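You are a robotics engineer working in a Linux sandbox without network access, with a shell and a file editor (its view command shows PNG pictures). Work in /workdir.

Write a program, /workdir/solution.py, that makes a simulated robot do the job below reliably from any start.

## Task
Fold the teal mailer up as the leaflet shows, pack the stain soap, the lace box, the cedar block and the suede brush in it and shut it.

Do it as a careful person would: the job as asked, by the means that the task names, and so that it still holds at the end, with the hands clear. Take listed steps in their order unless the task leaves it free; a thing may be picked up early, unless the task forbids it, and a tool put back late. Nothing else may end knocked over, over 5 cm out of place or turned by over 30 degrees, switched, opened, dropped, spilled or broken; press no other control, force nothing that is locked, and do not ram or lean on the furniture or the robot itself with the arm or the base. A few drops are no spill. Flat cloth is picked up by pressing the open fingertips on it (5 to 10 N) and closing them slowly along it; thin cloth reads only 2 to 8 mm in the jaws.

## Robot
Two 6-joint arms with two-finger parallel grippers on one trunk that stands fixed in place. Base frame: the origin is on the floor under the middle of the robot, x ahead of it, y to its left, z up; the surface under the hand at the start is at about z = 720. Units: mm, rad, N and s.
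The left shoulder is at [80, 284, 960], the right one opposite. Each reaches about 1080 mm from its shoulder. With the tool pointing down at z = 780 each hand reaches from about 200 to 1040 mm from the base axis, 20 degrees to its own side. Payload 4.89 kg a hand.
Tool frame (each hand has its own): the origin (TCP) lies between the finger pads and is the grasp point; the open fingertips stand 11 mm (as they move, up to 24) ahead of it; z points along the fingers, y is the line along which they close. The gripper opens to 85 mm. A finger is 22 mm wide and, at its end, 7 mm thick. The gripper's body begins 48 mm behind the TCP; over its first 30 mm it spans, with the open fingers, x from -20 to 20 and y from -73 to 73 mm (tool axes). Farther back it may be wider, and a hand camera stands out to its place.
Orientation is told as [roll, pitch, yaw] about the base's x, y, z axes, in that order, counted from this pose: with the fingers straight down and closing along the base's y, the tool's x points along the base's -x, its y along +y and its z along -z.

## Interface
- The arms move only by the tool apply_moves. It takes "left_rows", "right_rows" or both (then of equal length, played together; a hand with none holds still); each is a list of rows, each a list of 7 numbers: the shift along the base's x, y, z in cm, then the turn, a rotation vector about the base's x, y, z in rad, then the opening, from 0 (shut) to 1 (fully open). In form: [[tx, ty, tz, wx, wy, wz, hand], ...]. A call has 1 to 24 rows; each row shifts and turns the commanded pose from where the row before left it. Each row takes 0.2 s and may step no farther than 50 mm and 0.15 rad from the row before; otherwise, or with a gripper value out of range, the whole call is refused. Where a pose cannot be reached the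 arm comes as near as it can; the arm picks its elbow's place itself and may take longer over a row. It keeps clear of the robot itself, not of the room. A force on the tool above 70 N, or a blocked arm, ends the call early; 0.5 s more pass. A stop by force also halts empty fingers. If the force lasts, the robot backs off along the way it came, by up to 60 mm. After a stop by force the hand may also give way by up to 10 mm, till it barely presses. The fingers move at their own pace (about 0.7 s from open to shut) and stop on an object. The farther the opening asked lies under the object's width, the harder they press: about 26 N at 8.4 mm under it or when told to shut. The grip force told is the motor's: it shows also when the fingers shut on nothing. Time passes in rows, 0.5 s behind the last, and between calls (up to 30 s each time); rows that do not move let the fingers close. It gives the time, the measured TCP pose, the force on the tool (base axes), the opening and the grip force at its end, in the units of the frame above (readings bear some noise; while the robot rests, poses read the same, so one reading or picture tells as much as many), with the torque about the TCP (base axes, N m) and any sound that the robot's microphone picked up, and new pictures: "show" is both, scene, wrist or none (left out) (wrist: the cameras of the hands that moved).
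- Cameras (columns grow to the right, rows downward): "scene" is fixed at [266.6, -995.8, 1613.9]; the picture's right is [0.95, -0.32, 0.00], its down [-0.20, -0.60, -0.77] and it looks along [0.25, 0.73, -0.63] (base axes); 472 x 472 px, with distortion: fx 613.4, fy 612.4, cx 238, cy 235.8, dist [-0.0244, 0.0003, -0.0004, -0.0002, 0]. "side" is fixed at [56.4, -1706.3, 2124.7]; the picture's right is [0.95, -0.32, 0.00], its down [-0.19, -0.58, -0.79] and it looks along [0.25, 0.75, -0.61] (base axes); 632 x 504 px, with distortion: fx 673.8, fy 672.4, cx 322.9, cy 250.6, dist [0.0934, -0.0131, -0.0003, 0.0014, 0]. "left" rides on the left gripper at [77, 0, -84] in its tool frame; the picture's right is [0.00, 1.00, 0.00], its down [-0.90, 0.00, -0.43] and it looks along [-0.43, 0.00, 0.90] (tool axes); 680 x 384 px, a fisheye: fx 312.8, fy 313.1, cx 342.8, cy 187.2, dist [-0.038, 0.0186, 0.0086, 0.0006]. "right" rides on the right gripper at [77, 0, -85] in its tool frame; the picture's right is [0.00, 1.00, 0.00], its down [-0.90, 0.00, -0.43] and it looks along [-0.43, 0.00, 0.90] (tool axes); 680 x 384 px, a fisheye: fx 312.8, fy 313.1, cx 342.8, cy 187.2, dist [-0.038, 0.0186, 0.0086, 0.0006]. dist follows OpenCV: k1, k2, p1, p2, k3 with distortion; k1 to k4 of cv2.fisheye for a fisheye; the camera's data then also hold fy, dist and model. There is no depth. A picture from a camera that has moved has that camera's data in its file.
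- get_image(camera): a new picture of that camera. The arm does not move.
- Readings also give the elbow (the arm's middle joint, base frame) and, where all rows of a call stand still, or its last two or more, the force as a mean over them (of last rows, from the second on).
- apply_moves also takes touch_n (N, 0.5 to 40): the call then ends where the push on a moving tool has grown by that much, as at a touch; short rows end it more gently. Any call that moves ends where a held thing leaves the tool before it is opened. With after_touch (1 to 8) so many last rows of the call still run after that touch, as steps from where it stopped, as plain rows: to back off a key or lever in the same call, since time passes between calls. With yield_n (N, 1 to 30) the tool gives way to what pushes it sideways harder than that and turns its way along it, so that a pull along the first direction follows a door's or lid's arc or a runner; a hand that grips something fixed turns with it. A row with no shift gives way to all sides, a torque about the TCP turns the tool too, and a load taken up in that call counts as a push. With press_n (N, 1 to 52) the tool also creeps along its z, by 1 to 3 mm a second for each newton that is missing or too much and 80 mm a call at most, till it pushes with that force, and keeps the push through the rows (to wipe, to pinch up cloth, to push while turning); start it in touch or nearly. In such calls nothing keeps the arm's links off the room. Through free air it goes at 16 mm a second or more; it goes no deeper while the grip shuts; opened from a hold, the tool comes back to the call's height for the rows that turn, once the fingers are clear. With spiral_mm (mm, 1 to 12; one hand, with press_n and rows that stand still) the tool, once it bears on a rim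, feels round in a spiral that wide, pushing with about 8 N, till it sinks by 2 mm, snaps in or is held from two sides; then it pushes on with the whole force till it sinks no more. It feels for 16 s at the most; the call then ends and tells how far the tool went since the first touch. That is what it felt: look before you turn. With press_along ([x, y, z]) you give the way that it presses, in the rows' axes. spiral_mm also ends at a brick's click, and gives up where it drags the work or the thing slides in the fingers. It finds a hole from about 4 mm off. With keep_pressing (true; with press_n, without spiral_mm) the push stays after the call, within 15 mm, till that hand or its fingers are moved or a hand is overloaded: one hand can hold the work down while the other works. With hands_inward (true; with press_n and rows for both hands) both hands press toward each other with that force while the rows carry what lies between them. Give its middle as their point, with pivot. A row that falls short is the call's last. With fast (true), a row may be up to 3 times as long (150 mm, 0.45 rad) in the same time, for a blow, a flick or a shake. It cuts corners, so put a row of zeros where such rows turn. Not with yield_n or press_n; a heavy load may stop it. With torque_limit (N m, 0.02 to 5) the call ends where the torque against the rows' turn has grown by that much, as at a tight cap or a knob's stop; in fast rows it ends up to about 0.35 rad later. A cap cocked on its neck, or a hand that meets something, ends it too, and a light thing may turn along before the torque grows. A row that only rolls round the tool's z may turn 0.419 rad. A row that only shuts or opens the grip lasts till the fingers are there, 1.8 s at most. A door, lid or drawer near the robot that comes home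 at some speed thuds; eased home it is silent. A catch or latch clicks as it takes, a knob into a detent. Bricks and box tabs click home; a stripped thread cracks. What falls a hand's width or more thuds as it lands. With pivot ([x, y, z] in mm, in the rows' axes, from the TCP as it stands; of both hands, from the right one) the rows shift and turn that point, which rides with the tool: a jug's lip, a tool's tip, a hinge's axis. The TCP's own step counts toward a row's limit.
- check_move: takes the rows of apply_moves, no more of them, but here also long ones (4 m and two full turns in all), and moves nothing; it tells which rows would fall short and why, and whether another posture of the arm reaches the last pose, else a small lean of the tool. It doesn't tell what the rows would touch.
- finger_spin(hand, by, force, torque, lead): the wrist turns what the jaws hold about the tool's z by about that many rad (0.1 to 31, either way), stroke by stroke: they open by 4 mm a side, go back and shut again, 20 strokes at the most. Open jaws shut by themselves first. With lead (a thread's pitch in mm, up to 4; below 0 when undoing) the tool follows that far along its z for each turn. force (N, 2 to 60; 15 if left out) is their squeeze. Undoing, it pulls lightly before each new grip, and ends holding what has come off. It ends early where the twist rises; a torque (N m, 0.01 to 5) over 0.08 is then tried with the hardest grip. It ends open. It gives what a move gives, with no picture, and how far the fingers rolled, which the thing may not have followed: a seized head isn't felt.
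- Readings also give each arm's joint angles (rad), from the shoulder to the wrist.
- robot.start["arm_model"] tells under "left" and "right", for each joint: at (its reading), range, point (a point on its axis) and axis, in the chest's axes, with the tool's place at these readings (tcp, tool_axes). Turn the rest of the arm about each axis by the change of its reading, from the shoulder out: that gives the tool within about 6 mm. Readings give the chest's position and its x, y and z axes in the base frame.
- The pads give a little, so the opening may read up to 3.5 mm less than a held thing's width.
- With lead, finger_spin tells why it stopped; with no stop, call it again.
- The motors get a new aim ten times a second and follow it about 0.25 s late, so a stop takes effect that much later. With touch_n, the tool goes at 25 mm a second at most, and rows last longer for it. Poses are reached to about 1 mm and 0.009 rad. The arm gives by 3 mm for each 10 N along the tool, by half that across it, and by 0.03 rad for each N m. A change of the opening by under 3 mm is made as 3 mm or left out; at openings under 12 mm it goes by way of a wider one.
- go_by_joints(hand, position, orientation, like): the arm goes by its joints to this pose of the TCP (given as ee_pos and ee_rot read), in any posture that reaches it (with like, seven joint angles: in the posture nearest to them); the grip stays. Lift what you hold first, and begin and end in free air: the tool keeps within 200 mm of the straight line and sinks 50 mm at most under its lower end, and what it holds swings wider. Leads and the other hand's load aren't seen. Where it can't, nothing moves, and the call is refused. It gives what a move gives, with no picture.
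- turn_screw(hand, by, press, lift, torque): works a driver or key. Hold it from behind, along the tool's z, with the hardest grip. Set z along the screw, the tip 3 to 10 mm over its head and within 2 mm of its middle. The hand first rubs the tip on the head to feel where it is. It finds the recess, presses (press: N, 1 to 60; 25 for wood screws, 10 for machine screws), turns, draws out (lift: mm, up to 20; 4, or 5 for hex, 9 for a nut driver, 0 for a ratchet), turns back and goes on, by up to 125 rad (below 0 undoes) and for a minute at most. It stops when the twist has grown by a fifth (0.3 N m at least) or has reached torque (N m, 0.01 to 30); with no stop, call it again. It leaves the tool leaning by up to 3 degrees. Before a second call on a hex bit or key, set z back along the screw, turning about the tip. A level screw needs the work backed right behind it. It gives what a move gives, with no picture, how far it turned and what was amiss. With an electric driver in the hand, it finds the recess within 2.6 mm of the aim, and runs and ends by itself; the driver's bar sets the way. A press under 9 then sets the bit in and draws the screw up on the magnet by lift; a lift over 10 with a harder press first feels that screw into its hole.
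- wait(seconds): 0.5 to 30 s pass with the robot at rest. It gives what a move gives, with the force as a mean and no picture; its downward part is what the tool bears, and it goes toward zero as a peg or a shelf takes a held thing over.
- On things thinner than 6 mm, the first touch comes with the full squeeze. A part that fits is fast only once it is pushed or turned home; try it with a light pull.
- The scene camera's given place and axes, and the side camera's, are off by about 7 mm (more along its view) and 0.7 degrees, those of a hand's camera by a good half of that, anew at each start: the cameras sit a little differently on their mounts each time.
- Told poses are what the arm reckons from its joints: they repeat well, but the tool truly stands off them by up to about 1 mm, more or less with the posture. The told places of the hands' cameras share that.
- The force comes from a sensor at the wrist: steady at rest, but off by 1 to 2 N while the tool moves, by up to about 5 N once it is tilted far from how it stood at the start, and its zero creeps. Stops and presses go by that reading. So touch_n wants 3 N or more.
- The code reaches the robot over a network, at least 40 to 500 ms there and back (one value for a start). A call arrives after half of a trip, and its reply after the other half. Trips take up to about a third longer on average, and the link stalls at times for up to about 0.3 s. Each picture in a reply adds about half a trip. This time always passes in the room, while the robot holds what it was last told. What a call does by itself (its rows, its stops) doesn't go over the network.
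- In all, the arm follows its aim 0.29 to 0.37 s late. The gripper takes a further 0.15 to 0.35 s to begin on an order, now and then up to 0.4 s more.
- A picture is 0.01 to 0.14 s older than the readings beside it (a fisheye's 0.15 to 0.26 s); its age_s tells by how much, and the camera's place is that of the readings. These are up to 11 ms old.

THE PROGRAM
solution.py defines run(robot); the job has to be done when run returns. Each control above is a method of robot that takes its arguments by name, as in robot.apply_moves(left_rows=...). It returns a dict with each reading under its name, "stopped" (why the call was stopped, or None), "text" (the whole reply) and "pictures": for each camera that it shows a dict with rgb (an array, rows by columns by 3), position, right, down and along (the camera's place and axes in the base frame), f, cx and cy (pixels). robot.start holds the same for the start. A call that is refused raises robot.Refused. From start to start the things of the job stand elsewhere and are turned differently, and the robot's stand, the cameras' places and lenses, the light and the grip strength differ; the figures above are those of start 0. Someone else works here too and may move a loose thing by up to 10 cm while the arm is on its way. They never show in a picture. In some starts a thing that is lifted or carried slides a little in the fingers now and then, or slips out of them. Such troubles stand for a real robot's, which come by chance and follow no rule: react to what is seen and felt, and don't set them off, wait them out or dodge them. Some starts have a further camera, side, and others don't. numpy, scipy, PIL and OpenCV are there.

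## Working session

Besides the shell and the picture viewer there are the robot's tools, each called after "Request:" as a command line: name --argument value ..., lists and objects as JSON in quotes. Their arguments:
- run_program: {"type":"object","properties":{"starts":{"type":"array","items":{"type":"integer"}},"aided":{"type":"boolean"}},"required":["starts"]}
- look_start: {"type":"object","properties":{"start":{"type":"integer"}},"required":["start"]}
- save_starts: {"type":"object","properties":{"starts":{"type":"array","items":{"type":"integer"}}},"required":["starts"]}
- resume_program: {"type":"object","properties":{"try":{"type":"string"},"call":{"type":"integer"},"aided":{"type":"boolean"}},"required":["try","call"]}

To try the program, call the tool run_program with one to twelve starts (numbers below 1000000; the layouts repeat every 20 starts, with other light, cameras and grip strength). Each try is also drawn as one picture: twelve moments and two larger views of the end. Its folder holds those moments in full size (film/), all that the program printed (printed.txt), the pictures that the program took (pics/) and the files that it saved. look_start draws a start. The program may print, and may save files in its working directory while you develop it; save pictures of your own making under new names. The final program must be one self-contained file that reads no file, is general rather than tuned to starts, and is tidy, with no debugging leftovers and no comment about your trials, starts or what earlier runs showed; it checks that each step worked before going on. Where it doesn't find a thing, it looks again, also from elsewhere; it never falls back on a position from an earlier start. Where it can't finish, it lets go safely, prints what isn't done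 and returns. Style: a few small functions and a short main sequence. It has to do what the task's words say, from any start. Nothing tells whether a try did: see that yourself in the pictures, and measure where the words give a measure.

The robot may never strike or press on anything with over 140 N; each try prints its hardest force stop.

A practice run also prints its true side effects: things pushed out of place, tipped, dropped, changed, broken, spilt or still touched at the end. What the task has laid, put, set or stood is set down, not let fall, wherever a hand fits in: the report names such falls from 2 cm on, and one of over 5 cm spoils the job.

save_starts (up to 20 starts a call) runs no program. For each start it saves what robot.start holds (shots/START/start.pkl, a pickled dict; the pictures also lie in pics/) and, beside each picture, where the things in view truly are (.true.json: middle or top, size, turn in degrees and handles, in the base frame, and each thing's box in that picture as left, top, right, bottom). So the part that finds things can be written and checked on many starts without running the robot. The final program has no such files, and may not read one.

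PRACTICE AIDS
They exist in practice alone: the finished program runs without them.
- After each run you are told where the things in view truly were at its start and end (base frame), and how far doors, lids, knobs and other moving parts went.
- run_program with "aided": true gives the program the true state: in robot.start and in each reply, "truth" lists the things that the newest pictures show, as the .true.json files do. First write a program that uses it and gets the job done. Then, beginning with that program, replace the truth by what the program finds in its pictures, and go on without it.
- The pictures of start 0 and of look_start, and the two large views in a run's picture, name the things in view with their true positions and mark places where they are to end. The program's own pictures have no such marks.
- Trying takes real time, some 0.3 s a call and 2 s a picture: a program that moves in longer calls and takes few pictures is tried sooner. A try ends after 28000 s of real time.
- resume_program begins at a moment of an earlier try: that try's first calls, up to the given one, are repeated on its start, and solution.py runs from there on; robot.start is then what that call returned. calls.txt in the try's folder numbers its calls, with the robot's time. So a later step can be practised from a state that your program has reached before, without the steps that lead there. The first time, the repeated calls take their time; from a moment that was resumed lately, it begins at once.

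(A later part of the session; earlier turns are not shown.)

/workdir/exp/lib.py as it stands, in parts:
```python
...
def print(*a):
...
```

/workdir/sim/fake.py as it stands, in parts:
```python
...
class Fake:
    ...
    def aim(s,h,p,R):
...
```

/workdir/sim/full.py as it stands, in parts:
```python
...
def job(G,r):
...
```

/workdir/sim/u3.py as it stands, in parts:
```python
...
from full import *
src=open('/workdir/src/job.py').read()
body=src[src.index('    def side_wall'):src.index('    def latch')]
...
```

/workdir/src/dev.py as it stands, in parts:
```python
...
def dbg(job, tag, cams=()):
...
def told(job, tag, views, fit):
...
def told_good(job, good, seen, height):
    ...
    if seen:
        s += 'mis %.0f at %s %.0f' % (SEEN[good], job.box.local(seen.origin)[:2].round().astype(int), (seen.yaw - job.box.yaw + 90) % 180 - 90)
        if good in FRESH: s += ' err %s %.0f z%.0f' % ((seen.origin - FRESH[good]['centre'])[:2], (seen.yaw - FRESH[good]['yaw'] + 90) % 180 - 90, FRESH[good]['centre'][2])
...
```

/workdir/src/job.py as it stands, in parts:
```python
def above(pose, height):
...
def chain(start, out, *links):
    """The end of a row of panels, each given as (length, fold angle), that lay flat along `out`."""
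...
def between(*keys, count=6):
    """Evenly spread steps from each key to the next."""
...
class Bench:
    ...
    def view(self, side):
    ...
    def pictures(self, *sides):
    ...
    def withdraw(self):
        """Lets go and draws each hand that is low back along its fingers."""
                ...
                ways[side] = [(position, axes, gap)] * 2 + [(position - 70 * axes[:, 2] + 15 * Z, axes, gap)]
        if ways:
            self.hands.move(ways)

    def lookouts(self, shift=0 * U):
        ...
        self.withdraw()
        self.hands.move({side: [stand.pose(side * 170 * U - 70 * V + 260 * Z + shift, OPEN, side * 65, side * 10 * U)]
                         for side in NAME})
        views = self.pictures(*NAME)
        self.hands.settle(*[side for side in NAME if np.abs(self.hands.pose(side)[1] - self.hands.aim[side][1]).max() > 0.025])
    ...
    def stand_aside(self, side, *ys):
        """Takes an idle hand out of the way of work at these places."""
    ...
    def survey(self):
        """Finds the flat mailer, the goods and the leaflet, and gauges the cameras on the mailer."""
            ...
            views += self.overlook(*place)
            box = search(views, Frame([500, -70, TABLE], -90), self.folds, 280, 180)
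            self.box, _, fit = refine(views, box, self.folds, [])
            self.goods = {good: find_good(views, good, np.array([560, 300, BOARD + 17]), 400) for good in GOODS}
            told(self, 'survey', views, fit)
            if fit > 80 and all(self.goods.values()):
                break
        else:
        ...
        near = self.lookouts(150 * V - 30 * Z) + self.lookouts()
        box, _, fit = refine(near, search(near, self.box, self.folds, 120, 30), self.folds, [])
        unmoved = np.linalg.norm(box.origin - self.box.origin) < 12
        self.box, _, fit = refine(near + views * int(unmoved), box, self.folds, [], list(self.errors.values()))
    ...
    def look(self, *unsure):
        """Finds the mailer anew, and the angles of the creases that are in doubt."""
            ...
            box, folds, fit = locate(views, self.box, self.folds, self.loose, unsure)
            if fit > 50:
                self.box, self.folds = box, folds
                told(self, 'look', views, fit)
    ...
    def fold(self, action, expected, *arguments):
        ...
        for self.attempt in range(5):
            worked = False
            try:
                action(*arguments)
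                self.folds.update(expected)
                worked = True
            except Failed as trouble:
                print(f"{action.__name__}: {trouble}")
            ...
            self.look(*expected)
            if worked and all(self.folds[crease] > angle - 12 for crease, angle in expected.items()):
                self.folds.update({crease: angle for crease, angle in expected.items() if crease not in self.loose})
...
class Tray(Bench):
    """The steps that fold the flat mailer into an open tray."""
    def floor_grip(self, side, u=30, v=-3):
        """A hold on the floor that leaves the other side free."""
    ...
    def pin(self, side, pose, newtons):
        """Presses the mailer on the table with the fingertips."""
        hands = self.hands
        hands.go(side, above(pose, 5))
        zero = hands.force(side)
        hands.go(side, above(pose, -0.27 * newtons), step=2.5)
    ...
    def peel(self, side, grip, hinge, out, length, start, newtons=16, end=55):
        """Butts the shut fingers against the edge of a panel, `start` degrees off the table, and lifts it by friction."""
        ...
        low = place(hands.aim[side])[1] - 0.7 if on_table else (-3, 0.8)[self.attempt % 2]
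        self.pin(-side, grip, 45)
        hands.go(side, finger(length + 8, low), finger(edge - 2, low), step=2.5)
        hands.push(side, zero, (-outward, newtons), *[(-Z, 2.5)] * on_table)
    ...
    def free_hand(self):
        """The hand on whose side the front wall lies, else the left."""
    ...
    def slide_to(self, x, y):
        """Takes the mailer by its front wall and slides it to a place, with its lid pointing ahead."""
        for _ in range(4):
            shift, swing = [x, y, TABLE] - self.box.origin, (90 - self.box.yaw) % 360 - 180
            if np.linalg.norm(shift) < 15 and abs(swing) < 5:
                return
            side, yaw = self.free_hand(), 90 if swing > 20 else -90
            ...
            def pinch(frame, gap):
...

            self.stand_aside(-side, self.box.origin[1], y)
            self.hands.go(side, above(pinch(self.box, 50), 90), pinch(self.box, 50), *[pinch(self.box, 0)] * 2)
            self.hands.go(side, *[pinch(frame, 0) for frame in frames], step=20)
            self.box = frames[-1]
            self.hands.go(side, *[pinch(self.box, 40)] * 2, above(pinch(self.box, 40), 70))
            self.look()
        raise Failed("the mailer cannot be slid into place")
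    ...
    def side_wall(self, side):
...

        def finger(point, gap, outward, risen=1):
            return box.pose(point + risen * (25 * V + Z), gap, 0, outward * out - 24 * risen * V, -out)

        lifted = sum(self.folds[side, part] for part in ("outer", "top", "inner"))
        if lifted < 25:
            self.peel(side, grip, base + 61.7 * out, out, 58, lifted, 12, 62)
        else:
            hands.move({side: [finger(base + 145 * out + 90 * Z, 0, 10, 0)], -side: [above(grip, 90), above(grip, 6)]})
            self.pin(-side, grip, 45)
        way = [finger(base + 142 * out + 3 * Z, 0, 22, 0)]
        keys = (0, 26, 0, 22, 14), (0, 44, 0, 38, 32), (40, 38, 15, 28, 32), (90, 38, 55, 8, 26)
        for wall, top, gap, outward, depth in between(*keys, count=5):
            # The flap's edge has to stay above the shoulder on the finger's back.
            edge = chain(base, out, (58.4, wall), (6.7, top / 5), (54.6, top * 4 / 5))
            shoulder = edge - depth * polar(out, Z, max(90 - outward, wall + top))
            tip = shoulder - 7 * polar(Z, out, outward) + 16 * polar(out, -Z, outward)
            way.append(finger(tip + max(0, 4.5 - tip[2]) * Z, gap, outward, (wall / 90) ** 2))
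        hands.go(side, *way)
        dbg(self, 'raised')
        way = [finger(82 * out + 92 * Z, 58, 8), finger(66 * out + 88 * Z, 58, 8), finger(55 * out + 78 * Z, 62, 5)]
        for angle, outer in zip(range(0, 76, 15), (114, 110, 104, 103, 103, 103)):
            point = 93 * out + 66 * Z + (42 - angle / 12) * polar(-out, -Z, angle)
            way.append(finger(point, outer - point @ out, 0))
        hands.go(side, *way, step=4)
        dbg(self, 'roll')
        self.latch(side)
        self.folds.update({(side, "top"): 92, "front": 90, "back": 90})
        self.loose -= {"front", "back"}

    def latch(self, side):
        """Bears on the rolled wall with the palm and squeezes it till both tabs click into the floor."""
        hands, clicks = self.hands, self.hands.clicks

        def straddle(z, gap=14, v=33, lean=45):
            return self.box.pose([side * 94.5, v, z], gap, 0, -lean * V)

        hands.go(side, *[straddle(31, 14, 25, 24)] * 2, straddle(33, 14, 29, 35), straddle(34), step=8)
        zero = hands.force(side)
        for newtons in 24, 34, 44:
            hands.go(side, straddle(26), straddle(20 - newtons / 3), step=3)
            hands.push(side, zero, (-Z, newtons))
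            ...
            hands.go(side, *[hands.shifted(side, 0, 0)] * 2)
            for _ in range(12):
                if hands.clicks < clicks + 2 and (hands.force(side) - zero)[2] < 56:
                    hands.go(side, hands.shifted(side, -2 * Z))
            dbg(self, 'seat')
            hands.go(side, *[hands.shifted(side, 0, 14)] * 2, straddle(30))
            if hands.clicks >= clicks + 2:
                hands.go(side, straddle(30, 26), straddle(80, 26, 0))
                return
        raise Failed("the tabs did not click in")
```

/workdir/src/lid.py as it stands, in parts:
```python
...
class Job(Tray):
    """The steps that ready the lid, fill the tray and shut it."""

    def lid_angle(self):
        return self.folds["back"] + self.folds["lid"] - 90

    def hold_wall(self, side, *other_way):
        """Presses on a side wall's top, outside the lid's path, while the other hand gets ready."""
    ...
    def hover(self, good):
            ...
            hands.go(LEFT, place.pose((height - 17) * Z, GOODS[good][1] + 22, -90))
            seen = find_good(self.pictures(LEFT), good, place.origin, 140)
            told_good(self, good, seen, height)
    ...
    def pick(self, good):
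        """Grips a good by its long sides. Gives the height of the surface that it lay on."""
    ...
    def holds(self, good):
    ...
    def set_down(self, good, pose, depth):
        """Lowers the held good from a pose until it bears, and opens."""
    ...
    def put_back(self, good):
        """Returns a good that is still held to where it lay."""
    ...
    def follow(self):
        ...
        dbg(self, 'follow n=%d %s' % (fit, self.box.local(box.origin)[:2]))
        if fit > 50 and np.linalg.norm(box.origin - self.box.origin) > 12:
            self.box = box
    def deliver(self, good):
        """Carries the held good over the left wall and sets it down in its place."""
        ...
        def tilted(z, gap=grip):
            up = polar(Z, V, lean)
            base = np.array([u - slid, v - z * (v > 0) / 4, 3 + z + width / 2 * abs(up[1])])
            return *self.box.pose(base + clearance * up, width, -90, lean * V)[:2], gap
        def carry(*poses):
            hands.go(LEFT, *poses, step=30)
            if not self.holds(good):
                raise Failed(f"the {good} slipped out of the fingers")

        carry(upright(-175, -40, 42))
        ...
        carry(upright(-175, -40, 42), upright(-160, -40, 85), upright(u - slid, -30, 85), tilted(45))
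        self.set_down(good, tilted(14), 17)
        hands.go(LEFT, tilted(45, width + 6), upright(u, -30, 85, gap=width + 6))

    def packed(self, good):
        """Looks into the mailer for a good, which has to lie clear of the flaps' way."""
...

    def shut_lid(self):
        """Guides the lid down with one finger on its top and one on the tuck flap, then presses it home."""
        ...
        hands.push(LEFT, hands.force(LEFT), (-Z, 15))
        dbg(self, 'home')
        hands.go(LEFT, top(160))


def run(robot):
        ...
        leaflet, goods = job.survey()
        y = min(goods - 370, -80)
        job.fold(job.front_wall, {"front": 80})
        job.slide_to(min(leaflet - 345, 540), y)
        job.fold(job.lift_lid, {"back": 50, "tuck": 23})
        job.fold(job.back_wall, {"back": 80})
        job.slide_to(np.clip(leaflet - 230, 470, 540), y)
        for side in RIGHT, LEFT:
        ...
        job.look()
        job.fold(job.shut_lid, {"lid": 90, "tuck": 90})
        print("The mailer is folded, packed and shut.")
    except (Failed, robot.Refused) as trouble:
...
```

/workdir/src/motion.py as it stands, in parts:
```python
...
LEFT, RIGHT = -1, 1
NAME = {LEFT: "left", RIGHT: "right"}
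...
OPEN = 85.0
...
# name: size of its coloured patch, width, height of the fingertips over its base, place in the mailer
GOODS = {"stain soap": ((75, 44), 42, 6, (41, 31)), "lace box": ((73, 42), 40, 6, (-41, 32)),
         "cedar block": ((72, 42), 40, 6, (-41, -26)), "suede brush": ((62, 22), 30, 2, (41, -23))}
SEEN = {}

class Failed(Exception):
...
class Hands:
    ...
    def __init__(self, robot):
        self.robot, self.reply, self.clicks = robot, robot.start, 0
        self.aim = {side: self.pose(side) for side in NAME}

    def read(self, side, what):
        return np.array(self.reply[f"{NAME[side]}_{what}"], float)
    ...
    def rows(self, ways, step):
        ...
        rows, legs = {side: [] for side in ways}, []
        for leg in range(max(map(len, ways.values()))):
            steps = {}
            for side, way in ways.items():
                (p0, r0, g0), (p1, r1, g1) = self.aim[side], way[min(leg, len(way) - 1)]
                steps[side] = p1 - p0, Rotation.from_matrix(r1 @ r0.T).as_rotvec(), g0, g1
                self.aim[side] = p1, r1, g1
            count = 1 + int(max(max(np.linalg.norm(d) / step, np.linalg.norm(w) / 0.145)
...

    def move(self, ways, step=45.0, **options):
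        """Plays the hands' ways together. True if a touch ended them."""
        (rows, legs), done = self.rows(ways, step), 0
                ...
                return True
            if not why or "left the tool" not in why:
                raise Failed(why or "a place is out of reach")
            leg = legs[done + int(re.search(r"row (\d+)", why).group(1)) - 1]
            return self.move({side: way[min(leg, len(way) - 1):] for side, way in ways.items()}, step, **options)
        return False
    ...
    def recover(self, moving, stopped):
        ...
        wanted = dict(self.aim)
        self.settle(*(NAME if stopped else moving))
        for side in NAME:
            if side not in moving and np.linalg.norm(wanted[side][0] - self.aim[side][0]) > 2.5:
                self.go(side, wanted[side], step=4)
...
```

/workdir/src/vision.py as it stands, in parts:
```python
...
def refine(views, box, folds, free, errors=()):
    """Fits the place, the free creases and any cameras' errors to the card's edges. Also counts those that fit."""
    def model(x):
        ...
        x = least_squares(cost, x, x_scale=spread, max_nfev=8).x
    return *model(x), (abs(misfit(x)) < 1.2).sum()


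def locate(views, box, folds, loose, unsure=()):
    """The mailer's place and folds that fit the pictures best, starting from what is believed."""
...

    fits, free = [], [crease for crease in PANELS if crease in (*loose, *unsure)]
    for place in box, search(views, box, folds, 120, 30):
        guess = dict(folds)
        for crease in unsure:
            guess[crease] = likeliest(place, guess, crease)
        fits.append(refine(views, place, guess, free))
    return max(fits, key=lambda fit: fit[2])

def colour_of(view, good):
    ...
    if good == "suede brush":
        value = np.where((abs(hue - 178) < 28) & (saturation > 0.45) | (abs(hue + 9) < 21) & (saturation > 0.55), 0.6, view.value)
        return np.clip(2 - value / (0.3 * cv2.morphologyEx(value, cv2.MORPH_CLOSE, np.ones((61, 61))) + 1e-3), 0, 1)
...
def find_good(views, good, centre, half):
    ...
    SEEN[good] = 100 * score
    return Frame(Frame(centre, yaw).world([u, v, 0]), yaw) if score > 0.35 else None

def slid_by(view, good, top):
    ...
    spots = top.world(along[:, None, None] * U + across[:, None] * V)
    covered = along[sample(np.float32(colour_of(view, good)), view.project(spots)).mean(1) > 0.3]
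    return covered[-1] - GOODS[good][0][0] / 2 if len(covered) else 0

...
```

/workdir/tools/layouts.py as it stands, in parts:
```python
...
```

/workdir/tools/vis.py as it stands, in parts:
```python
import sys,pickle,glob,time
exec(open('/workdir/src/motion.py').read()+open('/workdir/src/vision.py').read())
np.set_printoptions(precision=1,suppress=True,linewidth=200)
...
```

```bash
cd /workdir && grep -h "STOP" runs/03[5-9]*/log.txt | sed 's/t=[0-9]* //; s/row [0-9]*/row N/' | cut -c1-110 | sort | uniq -c; python3 - <<'EOF'
import re
def sub(path, pairs):
    s=open(path).read()
    for a,b in pairs:
        assert s.count(a)==1,(path,a[:60],s.count(a))
        s=s.replace(a,b)
    open(path,'w').write(s)
sub('src/motion.py',[
('''GOODS = {"stain soap": ((75, 44), 42, 6, (41, 31)), "lace box": ((73, 42), 40, 6, (-41, 32)),
         "cedar block": ((72, 42), 40, 6, (-41, -26)), "suede brush": ((62, 22), 30, 2, (41, -23))}
''','''GOODS = {"stain soap": ((75, 44), 42, 6, (-41, 27)), "lace box": ((73, 42), 40, 6, (41, 28)),
         "cedar block": ((72, 42), 40, 6, (41, -26)), "suede brush": ((62, 22), 30, 2, (-41, -24))}
WELL_SEEN = 80  # edge points a picture that agree with the model of the mailer
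'''),
('''        self.aim = {side: self.pose(side) for side in NAME}
''','''        self.aim = {side: self.pose(side) for side in NAME}
        self.last_stop = dict(self.aim)
'''),
('''    def move(self, ways, step=45.0, **options):
        """Plays the hands' ways together. True if a touch ended them."""''','''    def move(self, ways, step=45.0, patience=8, **options):
        """Plays the hands' ways together. True if a touch ended them.

        It goes on after stops that only tell of a thing let go or of a jolt on the other hand."""'''),
('''            if not why or "left the tool" not in why:
                raise Failed(why or "a place is out of reach")
''','''            if not why or not patience or "left the tool" not in why and any(f"({NAME[side]} hand)" in why for side in ways):
                raise Failed(why or "a place is out of reach")
'''),
('for side, way in ways.items()}, step, **options)','for side, way in ways.items()}, step, patience - 1, **options)'),
('''        self.settle(*(NAME if stopped else moving))
''','''        self.settle(*(NAME if stopped else moving))
        self.last_stop = dict(self.aim)
'''),
])
sub('src/vision.py',[
('Also counts those that fit."""','Also counts those a picture that fit."""'),
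('(abs(misfit(x)) < 1.2).sum()','(abs(misfit(x)) < 1.2).sum() / len(views)'),
('def locate(views, box, folds, loose, unsure=()):','def locate(views, box, folds, loose=(), unsure=()):'),
('''    fits, free = [], [crease for crease in PANELS if crease in (*loose, *unsure)]
    for place in box, search(views, box, folds, 120, 30):
        guess = dict(folds)
        for crease in unsure:
            guess[crease] = likeliest(place, guess, crease)
        fits.append(refine(views, place, guess, free))
''','''    def fitted(place):
        guess = dict(folds)
        for crease in unsure:
            guess[crease] = likeliest(place, guess, crease)
        return refine(views, place, guess, [crease for crease in PANELS if crease in (*loose, *unsure)])

    fits = [fitted(box), fitted(search(views, box, folds, 120, 30))]
    if max(fit[2] for fit in fits) < 1.5 * WELL_SEEN:
        fits += [fitted(search(views, Frame(box.origin, yaw), folds, 280, 45)) for yaw in (0, 90, 180, 270)]
'''),
('(saturation > 0.55), 0.6, view.value','(saturation > 0.55), 0.35, view.value'),
('if score > 0.35 else','if score > 0.37 else'),
('''    covered = along[sample(np.float32(colour_of(view, good)), view.project(spots)).mean(1) > 0.3]
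    return covered[-1] - GOODS[good][0][0] / 2 if len(covered) else 0''','''    covered = along[sample(np.float32(colour_of(view, good)), view.project(spots)).mean(1) > 0.3]
    return covered[-1] - GOODS[good][0][0] / 2 - 1.5 if len(covered) else 0'''),
])
sub('src/job.py',[
('''        if ways:
            self.hands.move(ways)
''','''        for side, way in ways.items():
            with suppress(Failed):
                self.hands.go(side, *way)
''') if False else ('''        if ways:
            self.hands.move(ways)
''','''        with suppress(Failed):
            self.hands.move(ways)
'''),
('''        self.hands.move({side: [stand.pose(side * 170 * U - 70 * V + 260 * Z + shift, OPEN, side * 65, side * 10 * U)]
                         for side in NAME})
''','''        with suppress(Failed):
            self.hands.move({side: [stand.pose(side * 170 * U - 70 * V + 260 * Z + shift, OPEN, side * 65, side * 10 * U)]
                             for side in NAME})
'''),
('''            box = search(views, Frame([500, -70, TABLE], -90), self.folds, 280, 180)
            self.box, _, fit = refine(views, box, self.folds, [])
            self.goods = {good: find_good(views, good, np.array([560, 300, BOARD + 17]), 400) for good in GOODS}
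            told(self, 'survey', views, fit)
            if fit > 80 and all(self.goods.values()):
''','''            self.box, _, fit = locate(views, Frame([500, -70, TABLE], -90), self.folds)
            for good in GOODS:
                others = [place.origin for place in self.goods.values() if place]
                around = (np.mean(others, 0), 240) if others else (np.array([560, 300, BOARD + 17]), 400)
                self.goods[good] = find_good(views, good, *around)
            told(self, 'survey', views, fit)
            if fit > WELL_SEEN and all(self.goods.values()):
'''),
('''        box, _, fit = refine(near, search(near, self.box, self.folds, 120, 30), self.folds, [])
''','''        box = locate(near, self.box, self.folds)[0]
'''),
('            if fit > 50:\n','            if fit > WELL_SEEN:\n'),
('''            worked = False
            try:
                action(*arguments)
                self.folds.update(expected)
                worked = True
''','''            try:
                action(*arguments)
                self.folds.update(expected)
'''),
('if worked and all(','if all('),
('''        for _ in range(4):
            shift, swing = [x, y, TABLE] - self.box.origin, (90 - self.box.yaw) % 360 - 180
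            if np.linalg.norm(shift) < 15 and abs(swing) < 5:
''','''        for tolerance in 15, 15, 25, 40, 60:
            shift, swing = [x, y, TABLE] - self.box.origin, (90 - self.box.yaw) % 360 - 180
            if np.linalg.norm(shift) < tolerance and abs(swing) < tolerance / 3:
'''),
('''            self.stand_aside(-side, self.box.origin[1], y)
            self.hands.go(side, above(pinch(self.box, 50), 90), pinch(self.box, 50), *[pinch(self.box, 0)] * 2)
            self.hands.go(side, *[pinch(frame, 0) for frame in frames], step=20)
            self.box = frames[-1]
            self.hands.go(side, *[pinch(self.box, 40)] * 2, above(pinch(self.box, 40), 70))
''','''            with suppress(Failed):
                self.stand_aside(-side, self.box.origin[1], y)
                self.hands.go(side, above(pinch(self.box, 50), 90), pinch(self.box, 50), *[pinch(self.box, 0)] * 2)
                self.box = frames[-1]
                self.hands.go(side, *[pinch(frame, 0) for frame in frames], step=20)
            self.hands.go(side, *[self.hands.shifted(side, 0, 40)] * 3)
'''),
('''            hands.move({side: [finger(base + 145 * out + 90 * Z, 0, 10, 0)], -side: [above(grip, 90), above(grip, 6)]})
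            self.pin(-side, grip, 45)
        way = [finger(base + 142 * out + 3 * Z, 0, 22, 0)]
        keys = (0, 26, 0, 22, 14), (0, 44, 0, 38, 32), (40, 38, 15, 28, 32), (90, 38, 55, 8, 26)
        for wall, top, gap, outward, depth in between(*keys, count=5):
            # The flap's edge has to stay above the shoulder on the finger's back.
            edge = chain(base, out, (58.4, wall), (6.7, top / 5), (54.6, top * 4 / 5))
            shoulder = edge - depth * polar(out, Z, max(90 - outward, wall + top))
            tip = shoulder - 7 * polar(Z, out, outward) + 16 * polar(out, -Z, outward)
            way.append(finger(tip + max(0, 4.5 - tip[2]) * Z, gap, outward, (wall / 90) ** 2))
        hands.go(side, *way)
        dbg(self, 'raised')
        way = [finger(82 * out + 92 * Z, 58, 8), finger(66 * out + 88 * Z, 58, 8), finger(55 * out + 78 * Z, 62, 5)]
        for angle, outer in zip(range(0, 76, 15), (114, 110, 104, 103, 103, 103)):
            point = 93 * out + 66 * Z + (42 - angle / 12) * polar(-out, -Z, angle)
            way.append(finger(point, outer - point @ out, 0))
        hands.go(side, *way, step=4)
        dbg(self, 'roll')
        self.latch(side)
        self.folds.update({(side, "top"): 92, "front": 90, "back": 90})
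        self.loose -= {"front", "back"}
''','''            hands.move({side: [finger(base + 145 * out + 90 * Z, 0, 10, 0)], -side: [above(grip, 90), above(grip, 6)]})
            self.pin(-side, grip, 38)
        roll = [finger(82 * out + 92 * Z, 58, 8), finger(66 * out + 88 * Z, 58, 8), finger(55 * out + 78 * Z, 62, 5)]
        for angle, outer in zip(range(0, 76, 15), (114, 110, 104, 103, 103, 103)):
            point = 93 * out + 66 * Z + (42 - angle / 12) * polar(-out, -Z, angle)
            roll.append(finger(point, outer - point @ out, 0))
        if flap < 65:
            way = [finger(base + 142 * out + 3 * Z, 0, 22, 0)]
            keys = (0, 26, 0, 22, 14), (0, 44, 0, 38, 32), (40, 38, 15, 28, 32), (90, 38, 55, 8, 26)
            for wall, top, gap, outward, depth in between(*keys, count=5):
                # The flap's edge has to stay above the shoulder on the finger's back.
                edge = chain(base, out, (58.4, wall), (6.7, top / 5), (54.6, top * 4 / 5))
                shoulder = edge - depth * polar(out, Z, max(90 - outward, wall + top))
                tip = shoulder - 7 * polar(Z, out, outward) + 16 * polar(out, -Z, outward)
                way.append(finger(tip + max(0, 4.5 - tip[2]) * Z, gap, outward, (wall / 90) ** 2))
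        else:
            # A flap that is folded over already goes between the fingers, and the outer one raises the wall.
            keys = (110, 22, OPEN, 45), (48, 30, OPEN, 45), (48, 60, OPEN, 45), (48, 90, OPEN, 40), (48, 90, 58, 27)
            way = [finger(chain(base, out, (radius, wall), (2, -90)), gap, outward, pad=out)
                   for radius, wall, gap, outward in between(*keys, count=3)]
            roll = roll[5:]
        hands.go(side, *way, step=20 if flap > 65 else 45)
        dbg(self, 'raised')
        self.folds.update({(side, "outer"): 90, (side, "top"): 92, (side, "inner"): 88})
        hands.go(side, *roll, step=4)
        dbg(self, 'roll')
        self.latch(side)
        self.folds.update(front=90, back=90)
        self.loose -= {"front", "back"}
'''),
('''        def finger(point, gap, outward, risen=1):
            return box.pose(point + risen * (25 * V + Z), gap, 0, outward * out - 24 * risen * V, -out)

        lifted = sum(self.folds[side, part] for part in ("outer", "top", "inner"))
        if lifted < 25:
''','''        def finger(point, gap, outward, risen=1, pad=-out):
            return box.pose(point + risen * (25 * V + Z), gap, 0, outward * out - 24 * risen * V, pad)

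        flap = self.folds[side, "top"] + self.folds[side, "inner"]
        lifted = flap + self.folds[side, "outer"]
        if lifted < 25:
'''),
('        self.pin(-side, grip, 45)\n        hands.go(side, finger(length + 8, low)','        self.pin(-side, grip, 45 if out[1] else 38)\n        hands.go(side, finger(length + 8, low)'),
('''        hands, clicks = self.hands, self.hands.clicks

        def straddle''','''        hands = self.hands

        def straddle'''),
('''        for newtons in 24, 34, 44:
''','''        for newtons in 24, 34, 44, 44:
'''),
('''            for _ in range(12):
                if hands.clicks < clicks + 2 and (hands.force(side) - zero)[2] < 56:
                    hands.go(side, hands.shifted(side, -2 * Z))
''','''            for _ in range(16):
                if hands.clicks < 2 and (hands.force(side) - zero)[2] < 56:
                    hands.go(side, hands.shifted(side, -1.5 * Z))
'''),
('''            if hands.clicks >= clicks + 2:
                hands.go(side, straddle(30, 26), straddle(80, 26, 0))
                return
        raise Failed("the tabs did not click in")''','''            if hands.clicks >= 2:
                break
        hands.go(side, straddle(30, 26), straddle(70, 26, 5, 35), straddle(125, 26, -15, 10))
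        if hands.clicks < 2:
            raise Failed("the tabs did not click in")'''),
('''        hands.go(side, *roll, step=4)
''','''        hands.clicks = 0
        hands.go(side, *roll, step=4)
'''),
])
s=open('src/lid.py').read()
a=s.index('    def packed(self'); b=s.index('    def shut_lid')
s=s[:a]+'''    def bearing(self, good):
        """Where a good lies from the middle of the mailer, and how it is turned against it."""
        place = self.goods[good]
        return self.box.local(place.origin)[:2], (place.yaw - self.box.yaw + 90) % 180 - 90

    def inside(self, good):
        return all(abs(self.bearing(good)[0]) < [92, 62])

    def in_place(self, good):
        """Whether a good leaves room for the flaps and for the other goods."""
        (middle, twist), (_, width, _, slot) = self.bearing(good), GOODS[good]
        return all(abs(middle - slot) + abs(turn(Z, twist)[:2, :2]) @ [37, width / 2] < [46, 29])

    def shove(self, good):
        """Draws a good that lies astray in the mailer to its place, with the fingertips on its top."""
        hands, ((u, v), twist) = self.hands, self.bearing(good)
        twist = np.clip(twist / 2, -20, 20)

        def finger(u, v, z, yaw):
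            return self.box.pose([u, v, z], 0, yaw - 90, np.interp(v, (-30, 27), (10, -20)) * V - 6 * U)

        self.hold_wall(RIGHT, finger(-20, -30, 140, 0), finger(u, -30, 85, twist), finger(u, v - 5 * (v > 0), 50, twist))
        if hands.go(LEFT, finger(u, v, 12, twist), step=2, touch_n=4):
            shift = finger(*GOODS[good][3], 0, -twist)[0] - finger(u, v, 0, twist)[0]
            dbg(self, 'on top')
            hands.go(LEFT, hands.aim[LEFT], hands.aim[LEFT], (hands.aim[LEFT][0] + shift, *finger(*GOODS[good][3], 0, -twist)[1:]),
                     step=5, press_n=8)
            dbg(self, 'shoved')
            hands.settle(LEFT)
        hands.go(LEFT, hands.shifted(LEFT, 25 * Z), finger(-20, -30, 100, 0))
        self.withdraw()

    def seek(self, good):
        """Looks for a good in the mailer and, unless it is known to be there, where it was last and all over the table."""
        last = np.array([*self.goods[good].origin[:2], TABLE + 20])
        searches = [(self.box.pose([u, -40, 140], OPEN, -90, -10 * V), self.box.world(20 * Z), 100) for u in (-10, 40)]
        if any(abs(self.bearing(good)[0]) > 55):
            searches += [(Frame(spot, -90).pose(height * Z, OPEN), last, half) for spot, height, half in (
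                (last - 30 * U, 250, 160), ([430, 230, TABLE], 380, 400), ([540, 330, TABLE], 380, 400))]
        for pose, *area in searches:
            self.hands.go(LEFT, pose)
            seen = find_good(self.pictures(LEFT), good, *area)
            told_good(self, good, seen, 0)
            if seen:
                self.goods[good] = seen
                return

    def pack(self, good):
        hands = self.hands
        for _ in range(6):
            ready = self.box.pose([-200, -60, 170], OPEN, -90)
            try:
                if self.inside(good):
                    self.shove(good)
                else:
                    self.stand_aside(RIGHT, self.box.origin[1])
                    hands.go(LEFT, ready)
                    self.pick(good)
                    self.deliver(good)
            except Failed as trouble:
                print(f"pack: {trouble}")
                dbg(self, 'FAILED ' + str(trouble)[:70])
                if self.holds(good) and hands.aim[LEFT][2] < GOODS[good][1]:
                    self.put_back(good)
                self.withdraw()
                hands.go(LEFT, ready)
            self.seek(good)
            if self.in_place(good):
                return
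        if not self.inside(good):
            raise Failed(f"the {good} cannot be packed")

'''+s[b:]
open('src/lid.py','w').write(s)
sub('src/lid.py',[
('place.origin, 140)','place.origin, 125)'),
('if fit > 50 and','if fit > WELL_SEEN and'),
('v - z * (v > 0) / 4,','v + (v > 0) * (4 - z / 4),'),
('''            if not self.holds(good):
                raise''','''            if not self.holds(good):
                self.goods[good] = Frame([*hands.last_stop[LEFT][0][:2], TABLE + 17], self.box.yaw)
                raise'''),
('''        self.set_down(good, tilted(14), 17)
''','''        self.set_down(good, tilted(14), 17)
        self.goods[good] = Frame(self.box.world([u, v, 20]), self.box.yaw)
'''),
('''        dbg(self, 'home')
''','''        dbg(self, 'home')
        self.flush = hands.pose(LEFT)[0][2] < top(60)[0][2]
        self.folds["tuck"] = 90
'''),
('''    """The steps that ready the lid, fill the tray and shut it."""
''','''    """The steps that ready the lid, fill the tray and shut it."""

    flush = False
'''),
('''        y = min(goods - 370, -80)
''',''),
('job.slide_to(min(leaflet - 345, 540), y)','job.slide_to(np.clip(leaflet - 345, 295, 540), min(goods - 300, -80))'),
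('np.clip(leaflet - 230, 470, 540), y)','np.clip(leaflet - 230, 470, 540), min(goods - 370, -80))'),
('''{"lid": 90, "tuck": 90})
''','''{"lid": 90})
        if not job.flush:
            raise Failed("something keeps the lid from going home")
'''),
])
sub('src/dev.py',[
('def locate(views, box, folds, loose, unsure=()):','def locate(views, box, folds, loose=(), unsure=()):'),
("s += 'mis %.0f at","s += 'sc %.0f at"),
])
EOF
./mk f1 && sed -n 1,200p sim/full.py | head -60; ls sim
```

```text
      2    STOP stopped in row N (left hand): the force on the tool passed its limit at 70 N (the readings
      1    STOP stopped in row N (left hand): the force on the tool passed its limit at 72 N (the readings
      4    STOP stopped in row N (left hand): the force on the tool passed its limit at 74 N (the readings
      1    STOP stopped in row N (left hand): the force on the tool passed its limit at 75 N (the readings
      3    STOP stopped in row N (left hand): the force on the tool passed its limit at 76 N (the readings
      3    STOP stopped in row N (left hand): the force on the tool passed its limit at 77 N (the readings
      1    STOP stopped in row N (left hand): the force on the tool passed its limit at 87 N (the readings
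      1    STOP stopped in row N (left hand): the force on the tool passed its limit at 89 N (the readings
      3    STOP stopped in row N (left hand): the held thing left the tool; the commanded pose is now the
     38    STOP stopped in row N (left hand): the held thing left the tool; the commanded pose is now the 
      5    STOP stopped in row N (right hand): the force on the tool passed its limit at 70 N (the reading
      1    STOP stopped in row N (right hand): the held thing left the tool; the commanded pose is now th
     70    STOP stopped in row N (right hand): the held thing left the tool; the commanded pose is now the
import sys,pickle,cv2,numpy as np; sys.path.insert(0,'/workdir/sim'); sys.path.insert(0,'/workdir/tools')
from fake import Fake
from layouts import things
def make(lay=0,views={},load=None,**kw):
    G={}
    exec(''.join(open(f'/workdir/src/{n}.py').read() for n in('motion','vision','job','lid','dev')),G); G['LOCAL']=True; G['VIEWS']=views
    T=things(lay); m=T['teal mailer']; SZ={'stain soap':(72,42,18),'lace box':(70,40,17),'cedar block':(70,40,17),'suede brush':(75,30,17)}
    goods={g:((*T[g]['centre'][:2],730),T[g]['yaw'],SZ[g]) for g in SZ}
    COL={'stain soap':(220,205,50),'lace box':(180,40,45),'cedar block':(200,120,85),'suede brush':(30,30,30)}
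    r=Fake(pos=m['centre'][:2],yaw=m['yaw'],goods=goods,**kw); r.foot=foot=T['leaflet']['centre'][0]-96
    G['BOARD']=720.
    def get_image(camera):
        p,R=r.pose(camera); c=dict(position=p+R@[77,0,-84],right=R@[0,1,0],down=R@[-.903,0,-.4295],along=R@[-.4295,0,.903],f=312.8,fy=313.1,cx=342.8,cy=187.2,dist=np.array([-.038,.0186,.0086,.0006]))
        c['rgb']=im=np.full((384,680,3),(173,140,102),np.uint8); v=G['View'](c,np.array([2,-2,1,.2,.1,-.2])); t=r.truth(); F={G['KEYS'][G['short'](x['name'])]:x['now'] for x in t if 'now' in x}
        fill=lambda P,col:cv2.fillPoly(im,[np.round(8*P).astype(np.int32)],col,shift=3)
        fill(v.project(np.array([[foot+25,-150,720],[foot+25,-50,720],[foot+90,-50,720],[foot+90,-150,720]])),(40,150,160))
        for f in v.faces(G['outlines'](G['Frame']([*t[0]['centre'][:2],720],t[0]['yaw']),F)): fill(f,(60,190,205))
        for x in t:
            if x['name'] in COL and F['lid']<60:
                a,b=np.array(G['GOODS'][x['name']][0])/2; fill(v.project(G['Frame'](x['centre'],x['yaw']).world([[a,b,8],[a,-b,8],[-a,-b,8],[-a,b,8]])),COL[x['name']])
        return dict(pictures={camera:c},truth=t)
    r.get_image=get_image
    if load: r.load(pickle.load(open(f'/workdir/sim/{load}.pkl','rb')))
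    return G,r
def finish(r,save=None,nc=4):
    if save: pickle.dump(r.save(),open(f'/workdir/sim/{save}.pkl','wb'))
    for k,v in r.hits.items(): print('  HIT',k,v)
    for k,v in r.near.items(): print('  NEAR',k,v)
    if r.frames: r.film('/workdir/out/m.png',nc)
def job(G,r):
    j=G['Job'](r); t=r.truth(); j.box=G['Frame']([*t[0]['centre'][:2],720],t[0]['yaw']); j.folds.update({G['KEYS'][G['short'](x['name'])]:x['now'] for x in t if 'now' in x})
    j.goods={x['name']:G['Frame']([*x['centre'][:2],737],x['yaw']%180-180) for x in t if x['name'] in G['GOODS']}
    return j
if __name__=='__main__':
    G,r=make(int(sys.argv[1])); f0=G['Bench'].fold
    def fold(s,action,e,*a,**k):
        pickle.dump(r.save(),open('/workdir/sim/st_%s%s.pkl'%(action.__name__,''.join(map(str,a))),'wb')); f0(s,action,e,*a,**k)
    G['Bench'].fold=fold
    try: G['run'](r)
    finally: finish(r)
arm.py
fake.py
full.py
go.py
mk2.py
mk3.py
mk4.py
r
s1.pkl
s2.pkl
s3.pkl
s4.pkl
s5.pkl
s6.pkl
st_back_wall.pkl
st_ears-1.pkl
st_ears1.pkl
st_front_wall.pkl
st_lift_lid.pkl
st_shut_lid.pkl
st_side_wall-1.pkl
st_side_wall1.pkl
st_tuck_flap.pkl
st_wing-1.pkl
st_wing1.pkl
t1.py
t2.py
t3.py
t4.py
t5.py
t6.py
u1.py
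u2.py
u3.py
u4.py
u5.py
```

```bash
cd /workdir && sed -i 's/for leg in range(max(map(len, ways.values()))):/for leg in range(max(map(len, ways.values()), default=0)):/' src/motion.py && ./mk f1 && time python3 sim/full.py 2 2>&1 | grep -v 'held thing' | sed 's/\[ */[/g; s/  */ /g; s/\. / /g' | cut -c1-150 | grep -E 'look|FAIL|HIT|NEAR|NOTE|Not|The|Error|File|home|#' | head -70
```

```text
survey#0 t=2 n=206 at [338 -194] -124 err [-0.3 -4.3] 0.2 st[4 -3] la[3 -2] ce[3 -2] su[4 -2]
gauged#0 t=7 n=276 at [335 -191] -124 err [-0 0.1] -0.0 cams [1.2 -1.5 2.2 0.3 0.1 -0.2] [2.4 -0.9 2.4 0.4 0.1 -0.2] foot 662/?
look#0 t=45 n=301 at [336 -195] -124 err [-0.2 0.5] -0.0 moved [3 1] FW=78/78
look#0 t=61 n=293 at [316 -144] -90 err [0 0.3] -0.0 moved [0 -1]
look#0 t=98 n=291 at [312 -140] -92 err [0 0.4] -0.0 moved [-4 -2] BW=34/34 TF=23/22
look#0 t=119 n=294 at [310 -139] -92 err [-0 0.4] -0.0 moved [-1 -1] BW=38/38 TF=21/20
look#0 t=140 n=291 at [308 -137] -92 err [-0 0.3] -0.1 moved [-2 -2] BW=40/40 TF=21/19
look#0 t=170 n=274 at [305 -136] -93 err [-0 0.2] -0.0 moved [-1 -4] BW=74/73
look#0 t=182 n=273 at [469 -214] -90 err [0 0.5] -0.0 moved [0 -1]
look#0 t=212 n=289 at [469 -211] -88 err [-0.1 0.8] -0.1 moved [-3 0] RFE=92/86 RBE=86/86
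look#0 t=241 n=289 at [469 -223] -92 err [0.1 0.7] -0.0 moved [12 1] LFE=88/88 LBE=64/67
look#0 t=270 n=296 at [470 -224] -93 err [0.1 0.8] -0.0 moved [1 1] LFE=90/90 LBE=81/80 RBE=89/84
 HIT ('raised', 'right cam', 'tuck flap') 1.1
 HIT ('raised', 'right acoup', 'tuck flap') 5.4
 HIT ('raised', 'lid', 'right acoup') 1.5
 HIT ('over', 'right acoup', 'right front ear') 0.8
 HIT ('over', 'left bcoup', 'left front ear') 0.8
 HIT ('over', 'left acoup', 'left back ear') 31.0
 HIT ('peeled', 'left inner wall', 'left bfol') 0.9
 File "/workdir/sim/full.py", line 39, in <module>
 File "<string>", line 997, in run
 File "/workdir/sim/full.py", line 37, in fold
 File "<string>", line 477, in fold
 File "<string>", line 703, in side_wall
 File "<string>", line 134, in go
 File "<string>", line 116, in move
AttributeError: 'NoneType' object has no attribute 'group'
real	1m10.246s
user	1m7.980s
sys	0m0.592s
```

```bash
cd /workdir && python3 - <<'EOF'
s=open('src/motion.py').read()
a='''            if not why or not patience or "left the tool" not in why and any(f"({NAME[side]} hand)" in why for side in ways):
                raise Failed(why or "a place is out of reach")
'''
b='''            harmless = ["left the tool"] + [f"({NAME[side]} hand)" for side in NAME if side not in ways]
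            if not (why and patience and any(words in why for words in harmless)):
                raise Failed(why or "a place is out of reach")
'''
assert a in s; open('src/motion.py','w').write(s.replace(a,b))
EOF
cat > exp/p1.py <<'EOF'
VAR = dict(newtons=22, mode=1)
def peel2(self, side, grip, hinge, out, length, start, newtons=16, end=55):
        hands, box = self.hands, self.box
        newtons = VAR['newtons']
        outward, start = box.axes @ out, start * (start > 6)

        def finger(reach, height, angle=0):
            tip = hinge * [1, 1, 0] + height * Z + (12 if out[1] else 8) * out + reach * polar(out, Z, angle)
            return box.pose(tip, 0, 0, -2 * out)

        def place(pose):
            return (pose[0] - finger(0, 0)[0]) @ np.c_[outward, Z]

        hands.move({side: [finger(length + 8, 90), finger(length + 8, 4)], -side: [above(grip, 90), above(grip, 6)]})
        zero, edge = hands.force(side), length * np.cos(np.radians(start))
        on_table = hands.go(side, finger(length + 8, -4), step=1, touch_n=3)
        low = place(hands.aim[side])[1] - 0.7 if on_table else (-3, 0.8)[self.attempt % 2]
        self.pin(-side, grip, 45 if out[1] else 38)
        hands.go(side, finger(length + 8, low), finger(edge - 2, low), step=2.5)
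        hands.push(side, zero, (-outward, newtons), *[(-Z, 2.5)] * on_table)
        dbg(self, 'pushed low %.1f' % low)
        if out[1]:
            self.box = Frame(box.origin + (place(hands.pose(side))[0] - edge) * outward, box.yaw)
        reach, low = place(hands.aim[side])
        radius, low = reach / np.cos(np.radians(start)), low - reach * np.tan(np.radians(start))
        angles = start + np.array([1.5, 4, 8, 13, 19, 25, 31, 37, 43, 49, 55])
        hands.go(side, *[finger(radius - 0.4 - a / 55, low, a) for a in angles])
        thrust = (hands.force(side) - zero) @ polar(outward, Z, angles[-1])
        ARC.append('%d:%.0f' % (angles[-1], thrust))
        hands.go(side, finger(length + 3, 0, end - 7), finger(length + 16 + 8 * abs(out[0]), 0, 32), step=15)
        dbg(self, 'peeled')
Tray.peel = peel2
def run(robot):
    job = Job(robot); job.survey(); side = job.free_hand()
    job.peel(side, job.floor_grip(-side, -10, 38), np.array([side * 21, -61.5, 1.5]), -V, 57.5, 0)
    job.look('front')
EOF
./mk p1
```

```text
(no output)
```

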